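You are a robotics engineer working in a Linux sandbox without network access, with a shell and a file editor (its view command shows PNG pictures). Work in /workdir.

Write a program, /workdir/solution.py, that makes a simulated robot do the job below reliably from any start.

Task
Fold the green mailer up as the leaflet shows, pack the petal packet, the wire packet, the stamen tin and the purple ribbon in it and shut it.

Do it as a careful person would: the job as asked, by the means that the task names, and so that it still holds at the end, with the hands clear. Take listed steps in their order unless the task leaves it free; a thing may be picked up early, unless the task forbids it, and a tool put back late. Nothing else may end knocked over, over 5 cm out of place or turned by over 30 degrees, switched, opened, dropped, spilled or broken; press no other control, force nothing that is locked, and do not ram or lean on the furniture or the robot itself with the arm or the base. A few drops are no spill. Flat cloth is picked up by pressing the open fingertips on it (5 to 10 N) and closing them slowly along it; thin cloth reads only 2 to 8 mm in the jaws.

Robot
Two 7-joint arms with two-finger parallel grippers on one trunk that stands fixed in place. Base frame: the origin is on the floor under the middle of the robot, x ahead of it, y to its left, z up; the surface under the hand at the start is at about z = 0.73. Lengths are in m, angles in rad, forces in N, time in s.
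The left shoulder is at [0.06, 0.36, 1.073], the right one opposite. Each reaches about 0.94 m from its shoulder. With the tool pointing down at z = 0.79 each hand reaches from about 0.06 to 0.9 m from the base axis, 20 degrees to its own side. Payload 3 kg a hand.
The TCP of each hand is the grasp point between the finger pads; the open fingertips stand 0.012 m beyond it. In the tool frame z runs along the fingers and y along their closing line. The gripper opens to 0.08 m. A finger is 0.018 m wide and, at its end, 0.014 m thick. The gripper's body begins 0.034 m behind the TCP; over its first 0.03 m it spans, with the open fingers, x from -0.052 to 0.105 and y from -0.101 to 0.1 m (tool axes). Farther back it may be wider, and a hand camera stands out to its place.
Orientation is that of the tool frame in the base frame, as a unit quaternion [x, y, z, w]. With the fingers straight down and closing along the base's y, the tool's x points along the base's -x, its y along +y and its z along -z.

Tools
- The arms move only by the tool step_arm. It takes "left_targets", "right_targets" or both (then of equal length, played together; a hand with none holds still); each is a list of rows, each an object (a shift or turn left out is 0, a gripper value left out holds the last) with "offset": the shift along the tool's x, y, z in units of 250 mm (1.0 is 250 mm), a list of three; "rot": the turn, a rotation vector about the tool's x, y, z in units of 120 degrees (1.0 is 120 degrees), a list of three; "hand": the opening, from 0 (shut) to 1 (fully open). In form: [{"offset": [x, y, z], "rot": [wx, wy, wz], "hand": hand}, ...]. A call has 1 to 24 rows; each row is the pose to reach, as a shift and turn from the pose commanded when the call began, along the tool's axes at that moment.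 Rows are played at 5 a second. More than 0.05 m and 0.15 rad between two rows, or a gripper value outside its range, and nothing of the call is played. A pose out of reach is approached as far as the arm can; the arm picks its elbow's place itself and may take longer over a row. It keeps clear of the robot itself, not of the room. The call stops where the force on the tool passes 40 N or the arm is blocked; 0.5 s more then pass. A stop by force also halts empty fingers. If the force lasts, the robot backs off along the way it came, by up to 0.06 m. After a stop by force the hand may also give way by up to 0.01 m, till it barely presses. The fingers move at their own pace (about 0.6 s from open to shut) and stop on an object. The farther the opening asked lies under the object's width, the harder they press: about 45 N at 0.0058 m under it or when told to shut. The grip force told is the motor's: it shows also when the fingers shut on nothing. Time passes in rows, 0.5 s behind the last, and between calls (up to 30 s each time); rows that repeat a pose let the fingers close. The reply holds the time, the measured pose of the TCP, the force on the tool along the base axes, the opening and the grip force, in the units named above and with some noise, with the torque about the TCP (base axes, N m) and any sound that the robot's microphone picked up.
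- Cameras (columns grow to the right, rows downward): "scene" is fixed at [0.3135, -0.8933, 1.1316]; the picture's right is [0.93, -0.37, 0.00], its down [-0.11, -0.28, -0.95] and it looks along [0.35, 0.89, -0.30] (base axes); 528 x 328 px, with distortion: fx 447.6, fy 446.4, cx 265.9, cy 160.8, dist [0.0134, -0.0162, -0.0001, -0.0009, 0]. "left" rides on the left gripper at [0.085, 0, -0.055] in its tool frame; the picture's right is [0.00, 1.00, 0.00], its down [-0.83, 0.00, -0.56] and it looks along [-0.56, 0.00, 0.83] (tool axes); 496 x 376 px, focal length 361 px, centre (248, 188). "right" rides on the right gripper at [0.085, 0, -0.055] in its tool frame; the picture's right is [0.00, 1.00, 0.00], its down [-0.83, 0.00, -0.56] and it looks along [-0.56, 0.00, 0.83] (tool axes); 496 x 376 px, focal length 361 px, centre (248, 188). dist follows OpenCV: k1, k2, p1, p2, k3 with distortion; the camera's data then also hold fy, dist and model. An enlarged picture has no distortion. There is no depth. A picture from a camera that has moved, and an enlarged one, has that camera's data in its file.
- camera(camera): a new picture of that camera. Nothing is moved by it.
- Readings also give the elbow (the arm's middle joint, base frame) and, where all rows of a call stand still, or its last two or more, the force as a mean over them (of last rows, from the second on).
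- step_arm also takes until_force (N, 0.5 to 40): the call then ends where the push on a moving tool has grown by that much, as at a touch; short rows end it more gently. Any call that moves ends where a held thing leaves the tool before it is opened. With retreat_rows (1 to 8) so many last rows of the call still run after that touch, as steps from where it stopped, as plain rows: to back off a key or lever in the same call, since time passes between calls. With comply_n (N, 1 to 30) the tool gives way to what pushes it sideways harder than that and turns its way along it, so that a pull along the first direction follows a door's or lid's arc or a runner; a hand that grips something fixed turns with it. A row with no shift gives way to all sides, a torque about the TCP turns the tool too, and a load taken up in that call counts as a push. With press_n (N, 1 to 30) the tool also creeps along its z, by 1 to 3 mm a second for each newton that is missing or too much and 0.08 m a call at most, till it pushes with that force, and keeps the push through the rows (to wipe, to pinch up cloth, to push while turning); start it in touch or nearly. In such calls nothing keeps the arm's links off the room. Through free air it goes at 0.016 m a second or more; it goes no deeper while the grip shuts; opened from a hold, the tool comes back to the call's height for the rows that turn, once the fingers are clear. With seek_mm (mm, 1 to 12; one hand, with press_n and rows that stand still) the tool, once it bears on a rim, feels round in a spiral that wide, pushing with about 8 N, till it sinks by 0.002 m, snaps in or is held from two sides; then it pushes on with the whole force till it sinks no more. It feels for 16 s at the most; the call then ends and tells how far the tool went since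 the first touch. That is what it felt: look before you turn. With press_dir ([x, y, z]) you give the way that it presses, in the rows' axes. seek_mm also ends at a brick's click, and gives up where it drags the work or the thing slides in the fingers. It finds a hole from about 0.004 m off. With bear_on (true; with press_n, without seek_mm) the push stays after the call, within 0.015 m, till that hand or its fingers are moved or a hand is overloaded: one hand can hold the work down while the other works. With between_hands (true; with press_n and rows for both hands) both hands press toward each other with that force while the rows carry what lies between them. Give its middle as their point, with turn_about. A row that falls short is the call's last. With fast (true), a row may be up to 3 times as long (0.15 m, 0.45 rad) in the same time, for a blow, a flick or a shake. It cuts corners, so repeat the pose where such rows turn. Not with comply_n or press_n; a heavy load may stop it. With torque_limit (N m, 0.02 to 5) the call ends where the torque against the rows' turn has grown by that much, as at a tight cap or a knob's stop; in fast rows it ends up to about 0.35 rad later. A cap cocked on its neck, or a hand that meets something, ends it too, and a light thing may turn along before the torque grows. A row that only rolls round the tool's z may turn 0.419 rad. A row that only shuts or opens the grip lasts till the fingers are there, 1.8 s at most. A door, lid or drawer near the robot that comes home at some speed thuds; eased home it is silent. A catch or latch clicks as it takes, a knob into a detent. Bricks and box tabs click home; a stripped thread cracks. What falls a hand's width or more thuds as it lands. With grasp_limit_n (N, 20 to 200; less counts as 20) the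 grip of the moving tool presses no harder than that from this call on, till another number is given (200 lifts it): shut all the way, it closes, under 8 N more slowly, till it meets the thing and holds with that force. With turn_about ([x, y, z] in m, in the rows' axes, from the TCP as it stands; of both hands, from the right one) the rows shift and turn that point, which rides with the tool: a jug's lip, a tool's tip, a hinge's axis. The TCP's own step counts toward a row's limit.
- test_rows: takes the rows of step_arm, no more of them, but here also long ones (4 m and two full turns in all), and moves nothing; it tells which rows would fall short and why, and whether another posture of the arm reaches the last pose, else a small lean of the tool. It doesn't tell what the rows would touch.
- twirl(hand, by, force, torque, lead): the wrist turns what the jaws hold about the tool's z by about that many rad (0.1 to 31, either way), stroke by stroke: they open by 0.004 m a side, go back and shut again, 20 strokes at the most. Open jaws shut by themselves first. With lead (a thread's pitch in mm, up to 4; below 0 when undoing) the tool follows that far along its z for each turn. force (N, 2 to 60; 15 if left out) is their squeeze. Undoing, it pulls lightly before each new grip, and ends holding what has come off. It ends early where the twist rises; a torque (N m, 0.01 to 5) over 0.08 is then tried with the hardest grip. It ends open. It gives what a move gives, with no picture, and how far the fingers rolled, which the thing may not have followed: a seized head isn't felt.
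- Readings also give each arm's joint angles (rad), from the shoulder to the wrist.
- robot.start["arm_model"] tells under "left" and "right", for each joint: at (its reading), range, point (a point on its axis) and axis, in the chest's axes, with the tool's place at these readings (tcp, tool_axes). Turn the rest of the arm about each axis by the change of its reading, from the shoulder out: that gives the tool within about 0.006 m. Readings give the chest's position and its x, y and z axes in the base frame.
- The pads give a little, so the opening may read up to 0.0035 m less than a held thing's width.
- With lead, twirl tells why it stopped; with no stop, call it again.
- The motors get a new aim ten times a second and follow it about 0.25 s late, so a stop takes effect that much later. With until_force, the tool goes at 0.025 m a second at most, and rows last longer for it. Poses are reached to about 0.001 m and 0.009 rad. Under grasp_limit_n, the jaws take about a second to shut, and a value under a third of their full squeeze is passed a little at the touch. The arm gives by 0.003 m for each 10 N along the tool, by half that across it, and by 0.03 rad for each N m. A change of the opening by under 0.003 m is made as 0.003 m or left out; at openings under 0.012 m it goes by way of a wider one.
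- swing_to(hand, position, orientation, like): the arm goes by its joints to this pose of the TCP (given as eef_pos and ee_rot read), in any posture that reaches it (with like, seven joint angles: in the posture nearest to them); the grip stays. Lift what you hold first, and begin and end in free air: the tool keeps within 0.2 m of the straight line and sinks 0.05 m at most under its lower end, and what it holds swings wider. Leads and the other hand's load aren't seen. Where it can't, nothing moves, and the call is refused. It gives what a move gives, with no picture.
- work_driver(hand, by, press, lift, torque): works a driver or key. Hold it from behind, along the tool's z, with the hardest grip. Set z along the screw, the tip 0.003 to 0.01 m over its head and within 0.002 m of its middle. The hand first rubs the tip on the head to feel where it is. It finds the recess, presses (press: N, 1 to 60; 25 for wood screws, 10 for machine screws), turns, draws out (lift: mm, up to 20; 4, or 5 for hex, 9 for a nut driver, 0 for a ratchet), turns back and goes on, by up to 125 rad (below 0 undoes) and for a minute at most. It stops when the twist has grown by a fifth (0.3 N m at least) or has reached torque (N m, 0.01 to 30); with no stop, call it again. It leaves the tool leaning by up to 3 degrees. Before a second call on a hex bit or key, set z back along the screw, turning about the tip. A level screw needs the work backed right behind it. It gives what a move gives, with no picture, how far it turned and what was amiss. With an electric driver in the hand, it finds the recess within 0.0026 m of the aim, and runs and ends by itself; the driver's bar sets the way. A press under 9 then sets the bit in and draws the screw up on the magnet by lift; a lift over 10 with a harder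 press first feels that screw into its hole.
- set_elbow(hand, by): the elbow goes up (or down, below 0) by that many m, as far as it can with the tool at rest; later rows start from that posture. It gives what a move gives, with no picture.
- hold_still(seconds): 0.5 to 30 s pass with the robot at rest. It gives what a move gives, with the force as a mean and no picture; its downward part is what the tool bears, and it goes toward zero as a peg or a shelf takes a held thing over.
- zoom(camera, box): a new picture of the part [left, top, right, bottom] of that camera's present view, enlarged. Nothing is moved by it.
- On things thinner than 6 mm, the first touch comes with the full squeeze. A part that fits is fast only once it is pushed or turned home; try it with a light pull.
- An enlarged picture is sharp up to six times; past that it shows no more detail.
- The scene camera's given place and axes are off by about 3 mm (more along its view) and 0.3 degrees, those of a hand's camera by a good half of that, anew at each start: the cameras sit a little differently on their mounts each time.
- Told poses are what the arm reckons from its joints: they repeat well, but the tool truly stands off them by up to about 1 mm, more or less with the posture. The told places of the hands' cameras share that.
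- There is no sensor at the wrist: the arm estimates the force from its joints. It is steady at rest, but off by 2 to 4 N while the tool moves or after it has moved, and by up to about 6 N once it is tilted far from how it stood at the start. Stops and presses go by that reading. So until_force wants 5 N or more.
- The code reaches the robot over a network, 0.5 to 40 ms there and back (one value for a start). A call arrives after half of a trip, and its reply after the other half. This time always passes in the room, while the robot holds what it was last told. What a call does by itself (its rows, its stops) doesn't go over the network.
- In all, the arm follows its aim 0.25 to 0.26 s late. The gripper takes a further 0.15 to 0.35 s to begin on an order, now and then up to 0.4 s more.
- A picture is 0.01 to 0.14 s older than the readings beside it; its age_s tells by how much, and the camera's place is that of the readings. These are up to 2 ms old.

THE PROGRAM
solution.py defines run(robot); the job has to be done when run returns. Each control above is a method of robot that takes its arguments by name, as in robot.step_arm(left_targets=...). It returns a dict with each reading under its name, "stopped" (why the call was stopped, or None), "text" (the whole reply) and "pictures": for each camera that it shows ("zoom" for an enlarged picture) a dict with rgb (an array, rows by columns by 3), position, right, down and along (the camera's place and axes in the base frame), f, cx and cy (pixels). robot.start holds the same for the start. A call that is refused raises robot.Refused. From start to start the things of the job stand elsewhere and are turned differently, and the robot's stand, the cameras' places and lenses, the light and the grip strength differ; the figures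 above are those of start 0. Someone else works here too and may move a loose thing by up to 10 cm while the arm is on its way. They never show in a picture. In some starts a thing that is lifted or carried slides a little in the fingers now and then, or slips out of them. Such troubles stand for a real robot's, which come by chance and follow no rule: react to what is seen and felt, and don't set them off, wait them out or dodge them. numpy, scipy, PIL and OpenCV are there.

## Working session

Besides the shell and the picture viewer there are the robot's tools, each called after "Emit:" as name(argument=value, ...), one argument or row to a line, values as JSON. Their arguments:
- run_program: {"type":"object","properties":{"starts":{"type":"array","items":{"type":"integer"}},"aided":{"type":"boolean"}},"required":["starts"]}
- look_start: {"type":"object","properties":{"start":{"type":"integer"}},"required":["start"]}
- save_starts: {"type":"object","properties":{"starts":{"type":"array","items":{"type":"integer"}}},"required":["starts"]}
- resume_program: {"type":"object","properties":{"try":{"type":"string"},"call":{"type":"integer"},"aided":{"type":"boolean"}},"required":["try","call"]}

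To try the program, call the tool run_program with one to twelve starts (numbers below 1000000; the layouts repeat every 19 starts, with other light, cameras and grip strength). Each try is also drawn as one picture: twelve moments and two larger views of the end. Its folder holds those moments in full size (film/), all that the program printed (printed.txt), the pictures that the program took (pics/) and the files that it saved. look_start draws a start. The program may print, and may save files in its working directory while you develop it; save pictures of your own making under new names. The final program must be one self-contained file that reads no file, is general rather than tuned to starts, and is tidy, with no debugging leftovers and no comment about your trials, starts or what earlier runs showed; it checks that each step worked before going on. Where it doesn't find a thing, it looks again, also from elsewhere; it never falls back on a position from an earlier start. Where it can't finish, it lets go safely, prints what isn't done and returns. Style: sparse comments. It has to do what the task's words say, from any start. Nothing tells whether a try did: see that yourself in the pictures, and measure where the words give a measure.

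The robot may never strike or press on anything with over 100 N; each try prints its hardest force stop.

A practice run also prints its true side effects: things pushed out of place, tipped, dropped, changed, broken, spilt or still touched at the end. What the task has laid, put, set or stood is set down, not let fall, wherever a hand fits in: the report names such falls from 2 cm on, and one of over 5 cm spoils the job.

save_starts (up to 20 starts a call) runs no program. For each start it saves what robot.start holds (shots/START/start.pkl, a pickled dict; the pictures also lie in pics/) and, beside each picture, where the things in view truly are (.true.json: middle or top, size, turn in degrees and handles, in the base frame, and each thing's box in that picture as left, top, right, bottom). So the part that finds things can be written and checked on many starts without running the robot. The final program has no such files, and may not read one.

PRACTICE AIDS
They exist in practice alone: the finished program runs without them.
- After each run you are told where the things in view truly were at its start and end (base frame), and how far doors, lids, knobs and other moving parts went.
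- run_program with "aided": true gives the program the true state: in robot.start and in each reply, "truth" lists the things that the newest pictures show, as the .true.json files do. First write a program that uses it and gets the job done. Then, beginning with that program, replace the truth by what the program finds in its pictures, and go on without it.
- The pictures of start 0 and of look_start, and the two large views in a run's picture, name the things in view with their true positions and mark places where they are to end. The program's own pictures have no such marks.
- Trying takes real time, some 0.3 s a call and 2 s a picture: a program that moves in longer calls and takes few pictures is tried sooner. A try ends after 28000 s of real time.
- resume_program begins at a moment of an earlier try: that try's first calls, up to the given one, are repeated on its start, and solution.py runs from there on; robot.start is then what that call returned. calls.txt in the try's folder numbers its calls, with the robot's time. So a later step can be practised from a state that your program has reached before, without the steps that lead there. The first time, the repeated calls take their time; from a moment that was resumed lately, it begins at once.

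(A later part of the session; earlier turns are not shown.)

Emit:
run_program(
  starts=[0],
  aided=true,
)

```text
start 0: the program ran to its end; ended at 41 s after 43 calls; force stops 4, the hardest at 40 N; side effects: parcel is still touched; picture: runs/030_start0/film.png
truly, at the start (base frame, m): green mailer middle [0.522, -0.161, 0.731], turned -87.0 degrees; petal packet middle [0.67, 0.237, 0.745], turned 120.0 degrees; green mailer inside top [0.526, -0.161, 0.733], turned -87.0 degrees; wire packet middle [0.743, 0.28, 0.744], turned 120.0 degrees; stamen tin middle [0.741, 0.117, 0.745], turned 30.0 degrees; purple ribbon middle [0.814, 0.16, 0.745], turned -150.0 degrees; green mailer right back ear middle [0.613, -0.273, 0.731], turned to 0.0 degrees (shut 90.0, open 0.0); green mailer right lid wing middle [0.698, -0.257, 0.731], turned to 0.0 degrees (shut 90.0, open 0.0); green mailer back wall middle [0.608, -0.156, 0.731], turned to -0.0 degrees (shut 90.0, open 0.0); green mailer right outer wall middle [0.529, -0.286, 0.731], turned to -0.0 degrees (shut 90.0, open 0.0); green mailer lid middle [0.691, -0.151, 0.731], turned to -0.0 degrees (shut 90.0, open 0.0); green mailer right wall top middle [0.531, -0.318, 0.731], turned to 0.0 degrees (shut 90.0, open 0.0); green mailer right inner wall middle [0.533, -0.35, 0.731], turned to 0.0 degrees (shut 90.0, open 0.0); green mailer tuck flap middle [0.771, -0.146, 0.731], turned to -0.0 degrees (shut 90.0, open 0.0); green mailer right front ear middle [0.445, -0.283, 0.731], turned to -0.0 degrees (shut 90.0, open 0.0); green mailer left lid wing middle [0.686, -0.045, 0.731], turned to 0.0 degrees (shut 90.0, open 0.0)
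truly, at the end (base frame, m): green mailer middle [0.533, -0.184, 0.731], turned -84.0 degrees; petal packet middle [0.67, 0.237, 0.745], turned 120.0 degrees; green mailer inside top [0.537, -0.183, 0.733], turned -84.0 degrees; wire packet middle [0.743, 0.28, 0.744], turned 120.0 degrees; stamen tin middle [0.741, 0.117, 0.745], turned 30.0 degrees; purple ribbon middle [0.814, 0.16, 0.745], turned -150.0 degrees; green mailer back wall middle [0.618, -0.174, 0.732], turned to 0.0 degrees (shut 90.0, open 0.0); green mailer front wall middle [0.448, -0.193, 0.732], turned to 0.1 degrees (shut 90.0, open 0.0); green mailer left outer wall middle [0.52, -0.059, 0.732], turned to 0.2 degrees (shut 90.0, open 0.0); green mailer right front ear middle [0.462, -0.309, 0.732], turned to 0.0 degrees (shut 90.0, open 0.0); green mailer left back ear middle [0.604, -0.058, 0.732], turned to 0.3 degrees (shut 90.0, open 0.0); green mailer left wall top middle [0.516, -0.027, 0.732], turned to 0.0 degrees (shut 90.0, open 0.0); green mailer right outer wall middle [0.547, -0.308, 0.732], turned to 0.1 degrees (shut 90.0, open 0.0); green mailer right back ear middle [0.63, -0.291, 0.732], turned to 0.1 degrees (shut 90.0, open 0.0); green mailer lid middle [0.702, -0.165, 0.732], turned to -0.0 degrees (shut 90.0, open 0.0); green mailer left inner wall middle [0.513, 0.004, 0.732], turned to 0.0 degrees (shut 90.0, open 0.0)
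truly, parts that move: green mailer right back ear turns from 90 (shut) to 0 (open) degrees: 0 at the start, 0 to 0.1 on the way, 0.1 at the end; green mailer right lid wing turns from 90 (shut) to 0 (open) degrees: 0 at the start, 0 to 0 on the way, 0 at the end; green mailer back wall turns from 90 (shut) to 0 (open) degrees: -0 at the start, -0 to -0 on the way, 0 at the end; green mailer right outer wall turns from 90 (shut) to 0 (open) degrees: -0 at the start, -0 to 0.1 on the way, 0.1 at the end; green mailer lid turns from 90 (shut) to 0 (open) degrees: -0 at the start, -0 to -0 on the way, -0 at the end; green mailer right wall top turns from 90 (shut) to 0 (open) degrees: 0 at the start, 0 to 0 on the way, 0 at the end; green mailer right inner wall turns from 90 (shut) to 0 (open) degrees: 0 at the start, 0 to 0 on the way, -0 at the end; green mailer tuck flap turns from 90 (shut) to 0 (open) degrees: -0 at the start, -0 to -0 on the way, -0 at the end
[1] look t=0 L[0,0,0] R[0,0,0] off(0.0,0.0,0.0) tilt0 
[6] pressed t=6 L[0,0,0] R[-2,-4,10] off(-0.0,0.0,-0.0) tilt0 
[7] dragged t=8 L[0,0,0] R[0,3,7] off(2.6,-22.4,0.9) tilt0 
[9] look t=9 L[-1,0,1] R[0,0,1] off(0.0,0.0,0.0) tilt0 
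[13] pressed t=12 L[0,0,1] R[-1,-2,8] off(0.2,-0.1,-0.0) tilt0 
[14] a hand was stopped: stopped in row 2 (right hand): the force on the tool passed its limit at 40 N (the reading t=13 L[0,0,1] R[1,-1,1] off(0.4,0.6,-0.2) tilt0 
[16] look t=14 L[0,-1,1] R[1,0,1] off(0.0,0.0,0.0) tilt0 
[20] pressed t=17 L[0,0,2] R[-4,-2,14] off(0.0,0.0,0.0) tilt0 
[21] a hand was stopped: stopped in row 3 (right hand): the force on the tool passed its limit at 40 N (the reading t=18 L[0,0,1] R[0,2,1] off(-0.3,-0.3,1.8) tilt0 
[23] look t=19 L[1,-1,2] R[1,1,1] off(0.0,0.0,0.0) tilt0 
[27] pressed t=22 L[0,-1,2] R[-4,-1,13] off(0.0,0.0,0.0) tilt0 
[28] a hand was stopped: stopped in row 2 (right hand): the force on the tool passed its limit at 40 N (the reading t=23 L[0,-1,2] R[0,1,-1] off(0.7,0.3,-0.5) tilt0 
[30] look t=24 L[1,-1,1] R[0,-1,-1] off(0.0,0.0,0.0) tilt0 
[32] look t=25 L[1,0,1] R[0,0,0] off(0.0,0.0,0.0) tilt0 
[38] held t=36 L[-5,8,23] R[-1,-1,1] off(0.9,-1.4,0.0) tilt0 
[41] touch -1.0 0.3 t=38 L[-4,5,22] R[-1,-1,6] off(1.1,-1.9,0.1) tilt0 
[42] SETBACK a hand was stopped: stopped in row 9 (left hand): the force on the tool passed its limit at 40 N (the readings t=41 L[-1,0,2] R[1,0,2] off(6.3,-1.7,0.7) tilt0 
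time_s: 40.6
left_eef_pos: [0.5401, -0.1634, 0.7455]
left_ee_rot: [-0.048, 0.999, 0.0, 0.003]
left_contact_force: [-1.0, 0.0, 2.0]
left_wrist_torque: [-0.06, -0.19, -0.16]
left_gripper_width: 0.0799
left_finger_force: 0.1
left_joint angles: [0.625, 0.983, 0.248, 1.454, -0.316, 0.74, 1.098]
left_elbow: [0.2971, 0.164, 1.1819]
right_eef_pos: [0.3676, -0.2331, 0.744]
right_ee_rot: [0.737, -0.676, -0.
```

```bash
cd /workdir; ls; ls dev runs | head -100
```

```text
__pycache__
dev
pics
runs
shots
solution.py
start0
dev:
aid.py
b
core.py
e1.py
e10.py
e2.py
e3.py
e4.py
e5.py
e6.py
e7.py
e8.py
e9.py
geo.py
job.py
kin.py
lib0.py
lib1.py
main.py
mk
model.py
ortho.png
poses.json
sheet

runs:
002_start1
003_start1
004_start13
005_start13
006_start13
007_start13
008_start13
009_start13
010_start13
011_start13
012_start13
013_start13
014_start13
015_start13
016_start0
017_start0
018_start0
019_start0
020_start0
021_start0
022_start0
023_start0
024_start0
025_start0
026_start0
027_start0
028_start0
029_start0
030_start0
```

```bash
cd /workdir; cat dev/core.py dev/model.py
```

```text
"""Fold the green mailer, pack the four things into it and shut it.

Lengths are in mm and angles in degrees. The mailer's frame has its origin on the table under the middle of
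the floor panel, u toward the lid, v to the left and z up.
"""
from collections import namedtuple

import cv2
import numpy as np
from scipy.spatial.transform import Rotation

HANDS = ('left', 'right')
DOWN = np.diag([-1., 1., -1.])
MIRROR = np.diag([1., -1., 1.])
UP = np.array([0., 0., 1.])
CARD = 3.

Pose = namedtuple('Pose', 'p R gap')


class Setback(Exception):
    """A step did not have its effect."""


def vec(*a):
    return np.array(a, float)


def cs(angle):
    return np.cos(np.radians(angle)), np.sin(np.radians(angle))


def turn(axis, angle):
    x, y, z = axis
    K = np.array([[0, -z, y], [z, 0, -x], [-y, x, 0.]])
    c, s = cs(angle)
    return np.eye(3) + s * K + (1 - c) * K @ K


def attitude(yaw, back=0., left=0.):
    """Fingers down, camera toward -u, then turned by yaw and leant with the wrist toward +u and +v."""
    return turn((0, 1, 0), back) @ turn((1, 0, 0), -left) @ turn(UP, yaw) @ DOWN


def place(point, R, gap=0., spot=(0, 0, 12)):
    """The pose that brings a spot of the tool to a point."""
    return Pose(vec(*point) - R @ vec(*spot), R, gap)


def shifted(pose, *by, gap=None):
    return Pose(pose.p + vec(*by), pose.R, pose.gap if gap is None else gap)


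def drawn_back(pose, by, gap=None):
    return shifted(pose, *(-by * pose.R[:, 2]), gap=gap)


def tip_corners(pose, fingers=(1, -1)):
    corners = [(x, f * (pose.gap / 2 + y), z) for f in fingers for y in (0, 13)
               for x, z in ((-9, 8), (-6, 12), (6, 12), (9, 8))]
    return pose.p + np.array(corners) @ pose.R.T


def against(pose, point, normal, fingers=(1, -1)):
    """The pose moved along a plane's normal until the fingertips just touch the plane."""
    return shifted(pose, *(-((tip_corners(pose, fingers) - point) @ normal).min() * normal))


def at_height(pose, z):
    return against(pose, z * UP, UP)


def lean_and_yaw(R, hand):
    """Splits an attitude, with the yaw counted within the range of that hand's wrist."""
    axis = np.cross(UP, -R[:, 2])
    size = np.linalg.norm(axis)
    lean = axis * np.arctan2(size, -R[2, 2]) / max(size, 1e-9)
    flat = Rotation.from_rotvec(-lean).as_matrix() @ R @ DOWN
    middle = -80 if hand == 'left' else 70
    return lean, (np.degrees(np.arctan2(flat[1, 0], flat[0, 0])) - middle + 180) % 360 - 180 + middle


class Arms:
    """The robot's two hands, in the base frame."""

    def __init__(self, robot):
        self.robot = robot
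        self.reply = robot.start
        self.aim = {h: self.pose(h) for h in HANDS}

    def call(self, control, **arguments):
        reply = getattr(self.robot, control)(**arguments)
        if 'left_eef_pos' in reply:
            self.reply = reply
        return reply

    def pose(self, hand):
        r = self.reply
        return Pose(vec(*r[hand + '_eef_pos']) * 1e3, Rotation.from_quat(r[hand + '_ee_rot']).as_matrix(),
                    r[hand + '_gripper_width'] * 1e3)

    def force(self, hand):
        return vec(*self.reply[hand + '_contact_force'])

    def wait(self, seconds):
        self.call('hold_still', seconds=seconds)

    def rows(self, hand, way, step):
        rows, last = [], self.aim[hand]
        for pose in way:
            (lean0, yaw0), (lean1, yaw1) = lean_and_yaw(last.R, hand), lean_and_yaw(pose.R, hand)
            angle = np.hypot(np.degrees(np.linalg.norm(lean1 - lean0)), yaw1 - yaw0)
            n = max(1, int(np.ceil(max(np.linalg.norm(pose.p - last.p) / step, angle / 8))))
            for t in np.arange(1, n + 1) / n:
                R = Rotation.from_rotvec(lean0 + t * (lean1 - lean0)).as_matrix() @ turn(UP, yaw0 + t * (yaw1 - yaw0))
                rows.append(Pose(last.p + t * (pose.p - last.p), R @ DOWN, last.gap + t * (pose.gap - last.gap)))
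            last = pose
        return rows

    def move(self, ways, step=45., **options):
        """Plays each hand's list of poses; raises Setback where a hand is stopped or falls short."""
        plan = {h: self.rows(h, way, step) for h, way in ways.items()}
        n = max(map(len, plan.values()))
        plan = {h: rows + rows[-1:] * (n - len(rows)) for h, rows in plan.items()}
        for first in range(0, n, 20):
            targets = {}
            for h, rows in plan.items():
                p, R, _ = self.aim[h]
                targets[h + '_targets'] = [
                    {'offset': (R.T @ (row.p - p) / 250).tolist(),
                     'rot': (np.degrees(Rotation.from_matrix(R.T @ row.R).as_rotvec()) / 120).tolist(),
                     'hand': float(np.clip(row.gap / 80, 0, 1))} for row in rows[first:first + 20]]
            stopped = self.call('step_arm', **targets, **options)['stopped']
            for h, rows in plan.items():
                self.aim[h] = rows[first:first + 20][-1]
            if stopped:
                for h in HANDS if 'now the measured' in stopped else plan:
                    self.aim[h] = self.pose(h)._replace(gap=self.aim[h].gap)
                raise Setback('a hand was stopped: ' + stopped[:90])
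            for h in plan:
                if np.linalg.norm(self.aim[h].p - self.pose(h).p) > 14:
                    raise Setback('the %s hand fell short' % h)


EAR = [(59.5, 92.5), (112, 92.5), (111, 119), (96.5, 145), (64, 145), (59.5, 140)]
WING = [(117.5, 84.5), (217.5, 84.5), (200.5, 133.5), (164, 133.5), (143, 121), (127, 108), (119, 95)]
TUCK = [(224, -80), (254, -80), (265, -77), (273, -69), (276, -58), (276, 58), (273, 69), (265, 77), (254, 80),
        (224, 80)]
INNER = [(-54, 160.5), (54, 160.5), (50.5, 217), (-50.5, 217)]
Panel = namedtuple('Panel', 'parent hinge outward outline')


def oblong(u0, u1, v0, v1):
    return [(u0, v0), (u1, v0), (u1, v1), (u0, v1)]


def blank_panels():
    panels = {'floor': (None, 0, (1, 0), oblong(-56.5, 56.5, -96, 96)),
              'front': ('floor', 56.5, (-1, 0), oblong(-114.5, -56.5, -92.5, 92.5)),
              'back': ('floor', 56.5, (1, 0), oblong(56.5, 114.5, -92.5, 92.5)),
              'lid': ('back', 114.5, (1, 0), oblong(114.5, 224, -84.5, 84.5)),
              'tuck': ('lid', 224, (1, 0), TUCK)}
    for side, s in zip(HANDS, (1, -1)):
        for name, parent, hinge, outline in (
                ('front ear', 'front', 92.5, [(-u, v) for u, v in EAR]), ('back ear', 'back', 92.5, EAR),
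                ('wing', 'lid', 84.5, WING), ('outer', 'floor', 96, oblong(-58, 58, 96, 154)),
                ('top', side + ' outer', 154, oblong(-54, 54, 154, 160.5)), ('inner', side + ' top', 160.5, INNER)):
            panels[side + ' ' + name] = (parent, hinge, (0, s), [(u, v * s) for u, v in outline])
    return {name: Panel(parent, hinge, vec(*out, 0), np.array(outline, float))
            for name, (parent, hinge, out, outline) in panels.items()}


PANELS = blank_panels()


def panel_frames(folds):
    """For each panel, the turn and shift that take its flat (u, v, 0) to the mailer's frame."""
    frames = {'floor': (np.eye(3), CARD / 2 * UP)}
    for name, panel in PANELS.items():
        if panel.parent:
            R0, t0 = frames[panel.parent]
            R = turn(np.cross(panel.outward, UP), folds.get(name, 0))
            hinge = panel.hinge * panel.outward
            frames[name] = R0 @ R, t0 + R0 @ (hinge - R @ hinge)
    return frames


def on_panel(name, folds, u, v, inward=0.):
    """A point of a panel, and the normal of the panel's outer face."""
    R, t = panel_frames(folds)[name]
    return R @ vec(u, v, inward) + t, -R[:, 2]


class Mailer:
    def __init__(self, origin, heading):
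        self.origin, self.heading = vec(*origin), heading
        self.folds = dict.fromkeys(list(PANELS)[1:], 0.)

    @property
    def axes(self):
        return turn(UP, self.heading)
```

```bash
cd /workdir; cat dev/job.py dev/aid.py dev/main.py dev/b; cat /tmp/x.py
```

```text
class Job:
    """Strokes are written for the right hand working and the left one holding; side mirrors them."""

    def __init__(self, robot):
        self.arms = Arms(robot)
        self.box = None
        self.side = 'right'

    def hand(self, role):
        return self.side if role == 'work' else HANDS[self.side == 'left']

    def flip(self):
        return MIRROR if self.side == 'left' else np.eye(3)

    def to_base(self, pose):
        F, A = self.flip(), self.box.axes
        return Pose(self.box.origin + A @ F @ pose.p, A @ F @ pose.R @ F, pose.gap)

    def to_box(self, pose):
        F, A = self.flip(), self.box.axes
        return Pose(F @ A.T @ (pose.p - self.box.origin), F @ A.T @ pose.R @ F, pose.gap)

    def where(self, role):
        return self.to_box(self.arms.pose(self.hand(role)))

    def aim(self, role):
        return self.to_box(self.arms.aim[self.hand(role)])

    def force(self, role):
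        return self.flip() @ self.box.axes.T @ self.arms.force(self.hand(role))

    def go(self, step=45., **ways):
        self.arms.move({self.hand(role): [self.to_base(p) for p in way] for role, way in ways.items()}, step)

    def nudge_frame(self, *by):
        self.box.origin += self.box.axes @ self.flip() @ vec(*by)

    def over(self, role, pose, height):
        """A way to a pose that crosses at no less than a height."""
        now = self.aim(role)
        return [shifted(now, 0, 0, max(0, height - now.p[2])), shifted(pose, 0, 0, max(0, height - pose.p[2])), pose]

    def push_until(self, role, direction, force, stiffness, reach):
        """Moves a hand on by small steps until it meets this much more force."""
        before, gone = self.force(role), 0.
        while gone < reach:
            missing = force - (before - self.force(role)) @ direction
            if missing < .15 * force:
                return
            step = max(1., missing / stiffness)
            self.go(2., **{role: [shifted(self.aim(role), *(step * direction))]})
            gone += step
        raise Setback('the %s hand met nothing' % self.hand(role))

    def hold_down(self, pose):
        self.go(hold=[at_height(pose, CARD + 3)])
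        self.push_until('hold', -UP, 23, 3.3, 18)

    def let_up(self):
        self.go(hold=[shifted(self.aim('hold'), 0, 0, 25)])

    def take_edge(self, pose, direction, preload):
        """Sets the fingertip on the table beside a flat panel's edge and presses on that edge."""
        beside = shifted(pose, *(-5 * direction))
        self.go(work=[at_height(beside, 5)])
        self.go(2., work=[at_height(beside, 3)])
        before = self.force('work')[2]
        for depth in (-1, -2.5, -4):
            self.go(2., work=[at_height(beside, depth)])
            if self.force('work')[2] - before > 4:
                break
        level = tip_corners(self.where('work'))[:, 2].min(); say(self,'touch %.1f %.1f'%(depth,level))
        self.go(2., work=[at_height(beside, level + .4), at_height(shifted(pose, *(preload * direction)), level + .4)])
        print('  tip',tip_corners(self.where('work'))[:, 2].min().round(1),'in',((self.where('work').p-pose.p)@direction).round(1))
        return level

    def fold_front(self):
        self.side = 'left'
        R, spot = attitude(90, 1.5, -15), (0, -53, 12)

        def on_edge(angle, radius, below=0.):
            point, _ = on_panel('front', {'front': angle}, -56.5 - radius, -74, -1.5)
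            return at_height(place(point, R, 80, spot), point[2] - below)

        def on_face(angle):
            point, normal = on_panel('front', {'front': angle}, -106.5, -74, -1.5)
            return against(place(point, R, 80, spot), point, normal)

        holder = place((15, 56, 60), attitude(-180, 10), 80)
        self.go(hold=self.over('hold', holder, 120), work=self.over('work', shifted(on_edge(0, 66), 0, 0, 40), 120))
        self.hold_down(holder); say(self,'held')
        level = self.take_edge(on_edge(0, 58), vec(1, 0, 0), 7.5); say(self,'edge')
        self.nudge_frame(self.where('work').p[0] - on_edge(0, 58).p[0], 0, 0)
        preload = self.aim('work').p[0] - on_edge(0, 58).p[0]; print('pre',preload)
        self.go(work=[on_edge(a, 57 - preload, -level) for a in (2, 5, 9, 14, 20, 27, 34, 42, 50, 58)]); say(self,'lifted')
        self.go(work=[on_edge(58, 68), on_edge(35, 70), on_edge(8, 68)]); say(self,'rest')
        self.go(work=[on_edge(a, 56.5, 8) for a in range(18, 90, 8)] + [on_face(a) for a in range(90, 151, 10)])
        self.arms.wait(8); say(self,'dwell')
        self.go(work=[on_face(a) for a in (135, 120, 105, 90, 75)] + [shifted(on_face(75), -5, 0, 50)]); say(self,'done')
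        self.let_up()

    def raise_lid(self):
        self.side = 'right'

        def on_edge(angle, inward, below):
            point, _ = on_panel('tuck', {'back': angle, 'lid': .22 * angle}, 243, inward - 80, -1.5)
            R = attitude(0, 0, 1.5 - min(20, angle / 3))
            return at_height(place(point, R, 0, (0, 13, 12)), point[2] - below)

        holder = place((-12, 30, 70), attitude(0, -10), 80)
        self.go(hold=self.over('hold', shifted(holder, 0, 0, 20), 120),
                work=self.over('work', shifted(on_edge(0, -8, 0), 0, 0, 40), 120))
        self.hold_down(holder); say(self,'held')
        level = self.take_edge(on_edge(0, 0, 0), vec(0, 1, 0), 9); say(self,'edge')
        inward = self.aim('work').p[1] - on_edge(0, 0, 0).p[1]; print('pre',inward)
        for seq in((1, 2.5, 5, 8),(12,16,22,30),(38,46,54),(62,70,78)):
            self.go(work=[on_edge(a, inward, -level) for a in seq]); say(self,'lift %d'%seq[-1])
        self.arms.wait(4); zoom_on(self)
        self.go(work=[on_edge(a, inward, 0) for a in (70, 62, 54, 46)]); say(self,'down')
        self.go(work=[on_edge(46, -25, 0)]); say(self,'rest')


import pickle
TRUE={'front':'front wall','back':'back wall','lid':'lid','tuck':'tuck flap'}
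for _s in HANDS:
    for _a,_b in(('front ear','front ear'),('back ear','back ear'),('wing','lid wing'),('outer','outer wall'),('top','wall top'),('inner','inner wall')): TRUE[_s+' '+_a]=_s+' '+_b
PIV={'front':(-56.5,0),'back':(56.5,0),'lid':(114.5,0),'tuck':(224,0)}
for _s,_g in zip(HANDS,(1,-1)):
    for _n,_p in(('front ear',(-86.2,92.5)),('back ear',(86.3,92.5)),('wing',(167.9,84.5)),('outer',(0,96)),('top',(0,154)),('inner',(0,160.5))): PIV[_s+' '+_n]=(_p[0],_p[1]*_g)
T={}; NCALL=[0]
_call=Arms.call
def _aided(self,control,**k):
    r=_call(self,control,**k); NCALL[0]+=1
    if r.get('truth') is not None:
        for t in T.values(): t['live']=False
        for t in r['truth']: T[t['name'].replace('green mailer ','')]=dict(t,live=True)
    return r
Arms.call=_aided
def true_folds(): return {n:T[m]['now'] for n,m in TRUE.items() if m in T}
def true_pose():
    f=true_folds(); a=[(0,0)]; b=[T['green mailer']['centre'][:2]]
    for n,m in TRUE.items():
        if m in T and T[m]['live'] and (PANELS[n].parent=='floor' or T.get(TRUE[PANELS[n].parent],{}).get('live')):
            a.append(on_panel(n,f,*PIV[n])[0][:2]); b.append(T[m]['pivot'][:2])
    a=np.array(a,float); b=np.array(b)*1e3; h=(T['green mailer']['yaw']+180)%180-90
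    if len(a)>2:
        x=(a-a.mean(0))@[1,1j]; y=(b-b.mean(0))@[1,1j]; h1=np.degrees(np.angle((y*x.conj()).sum())); h=float(np.clip(h1,h-.5,h+.5))
    return b.mean(0)-turn(UP,h)[:2,:2]@a.mean(0),h
def zoom_on(job,X=(0,0,50),size=420):
    p=SCENE[0]; d=(job.box.origin+job.box.axes@vec(*X))/1e3-p['position']; z=d@p['along']
    x=p['f']*(d@p['right'])/z+p['cx']; y=p['f']*(d@p['down'])/z+p['cy']; w=min(p['f']*size/1e3/z/2,262)
    x=np.clip(x,w,528-w); y=np.clip(y,w*.62,328-w*.62)
    job.arms.call('zoom',camera='scene',box=[int(k) for k in(x-w,y-w*.62,x+w,y+w*.62)])
SCENE=[]
def aided_look(job,*a,**k):
    if not SCENE:
        SCENE.append(job.arms.call('camera',camera='scene')['pictures']['scene'])
    else: zoom_on(job)
    c,h=true_pose()
    if job.box is None: job.box=Mailer((*c,730),h)
    job.box.origin[:2]=c; job.box.heading=h; job.box.folds.update(true_folds()); say(job,'look')
def say(job,tag):
    o='[%d] %s t=%.0f'%(NCALL[0],tag,job.arms.reply['time_s'])
    for h in HANDS: o+=' %s%s'%(h[0].upper(),(job.box.axes.T@job.arms.force(h)).round().astype(int).tolist())
    if 'green mailer' in T:
        c,h=true_pose(); d=job.box.axes.T[:2,:2]@(c-job.box.origin[:2])
        o+=' off(%.1f,%.1f,%.1f) tilt%d '%(*d,h-job.box.heading,T['green mailer']['tilt'])
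        o+=' '.join('%s=%.0f'%(''.join(w[0] for w in n.split()) if ' ' in n else n,a) for n,a in true_folds().items() if abs(a)>1.5 and T[TRUE[n]]['live'])
    print(o.replace(', ',','))
def run(robot):
    job=Job(robot); aided_look(job)
    try:
        for s in STEPS:
            s(job); aided_look(job)
    except Setback as e:
        say(job,'SETBACK %s'%e); print(job.arms.reply['text'][:400]); zoom_on(job)
#!/bin/bash
cd /workdir; (cat dev/core.py dev/model.py dev/job.py dev/aid.py dev/main.py $2; echo "STEPS=[$1]") > solution.py; python3 -m py_compile solution.py
def drag(j):
    j.side='left'
    H=place((0,0,60),attitude(0),80)
    j.go(hold=j.over('hold',H,120))
    for f,du,dv,yaw in((7,0,60,0),(7,0,-60,0),(12,0,0,-20),(12,0,0,20)):
        j.go(hold=[at_height(H,CARD+3)]); j.push_until('hold',-UP,f,3.3,15); say(j,'pressed')
        p=j.aim('hold'); Z=turn(UP,yaw)
        try: j.go(8.,hold=[Pose(Z@p.p+vec(du,dv,0),Z@p.R,80)]); say(j,'dragged')
        except Setback as e: say(j,str(e))
        j.let_up(); aided_look(j)
    j.go(hold=[shifted(j.aim('hold'),0,0,80)])
def front(j):
    j.side='right'
    R, spot = attitude(90, 1.5), (0, -53, 12)
    def on_edge(angle, radius, below=0.):
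        point, _ = on_panel('front', {'front': angle}, -56.5 - radius, -35, -1.5)
        return at_height(place(point, R, 80, spot), point[2] - below)
    holder = place((12, 20, 60), attitude(0), 80)
    j.go(work=j.over('work', shifted(on_edge(0, 66), 0, 0, 40), 120)); j.go(hold=j.over('hold', holder, 120))
    j.hold_down(holder); say(j,'held')
    level = j.take_edge(on_edge(0, 58), vec(1, 0, 0), 10); say(j,'edge')
    j.nudge_frame(j.where('work').p[0] - on_edge(0, 58).p[0], 0, 0)
    preload = j.aim('work').p[0] - on_edge(0, 58).p[0]; print('pre',preload)
    for seq in((2,5,9),(14,20),(27,34),(42,50)):
        j.go(work=[on_edge(a, 58 - preload, -level) for a in seq]); say(j,'lifted %.1f'%tip_corners(j.where('work'))[:,2].min())
    j.go(work=[on_edge(50, 70)]); say(j,'rest')
def tuck(j):
    def on_edge(angle, inward, below, lean):
        point, _ = on_panel('tuck', {'back': angle, 'lid': min(angle*.6,8+.15*angle)}, 243, inward - 80, -1.5)
        R = attitude(0, 0, -lean)
        return place(point-below*UP, R, 0, (0, 13, 12))
    j.go(work=j.over('work',shifted(on_edge(0,-8,0,-1.5),0,0,40),130)[:1]+[place((-100,-200,130),attitude(45)),place((243,-120,130),attitude(0)),shifted(on_edge(0,-8,0,-1.5),0,0,40)])
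    level = j.take_edge(on_edge(0, 0, 0,-1.5), vec(0, 1, 0), 11); say(j,'edge')
    for seq in((1,2.5,4),(6,8),(10,12)):
        j.go(work=[on_edge(a, 11, -level,-1.5) for a in seq]); say(j,'lift %.1f'%tip_corners(j.where('work'))[:,2].min())
    j.arms.wait(4); say(j,'dwell')
    j.go(work=[on_edge(8, 11, 0,-1.5),on_edge(8,-20,0,0)]); say(j,'rest')
    j.go(work=[at_height(on_edge(4,-15,0,18),2)]); j.go(5.,work=[at_height(on_edge(4,9,0,18),2)]); say(j,'engaged')
    for seq in((6,9,12),(16,22),(30,38),(46,54),(62,70),(78,)):
        j.go(work=[on_edge(a, 9, 8,18) for a in seq]); say(j,'lift %d'%seq[-1])
    j.arms.wait(4); zoom_on(j)
    j.go(work=[on_edge(a, 9, 8,18) for a in (70, 62, 54, 46)]); say(j,'down')
    j.go(work=[on_edge(46, -25, 8,18)]); say(j,'rest')
```

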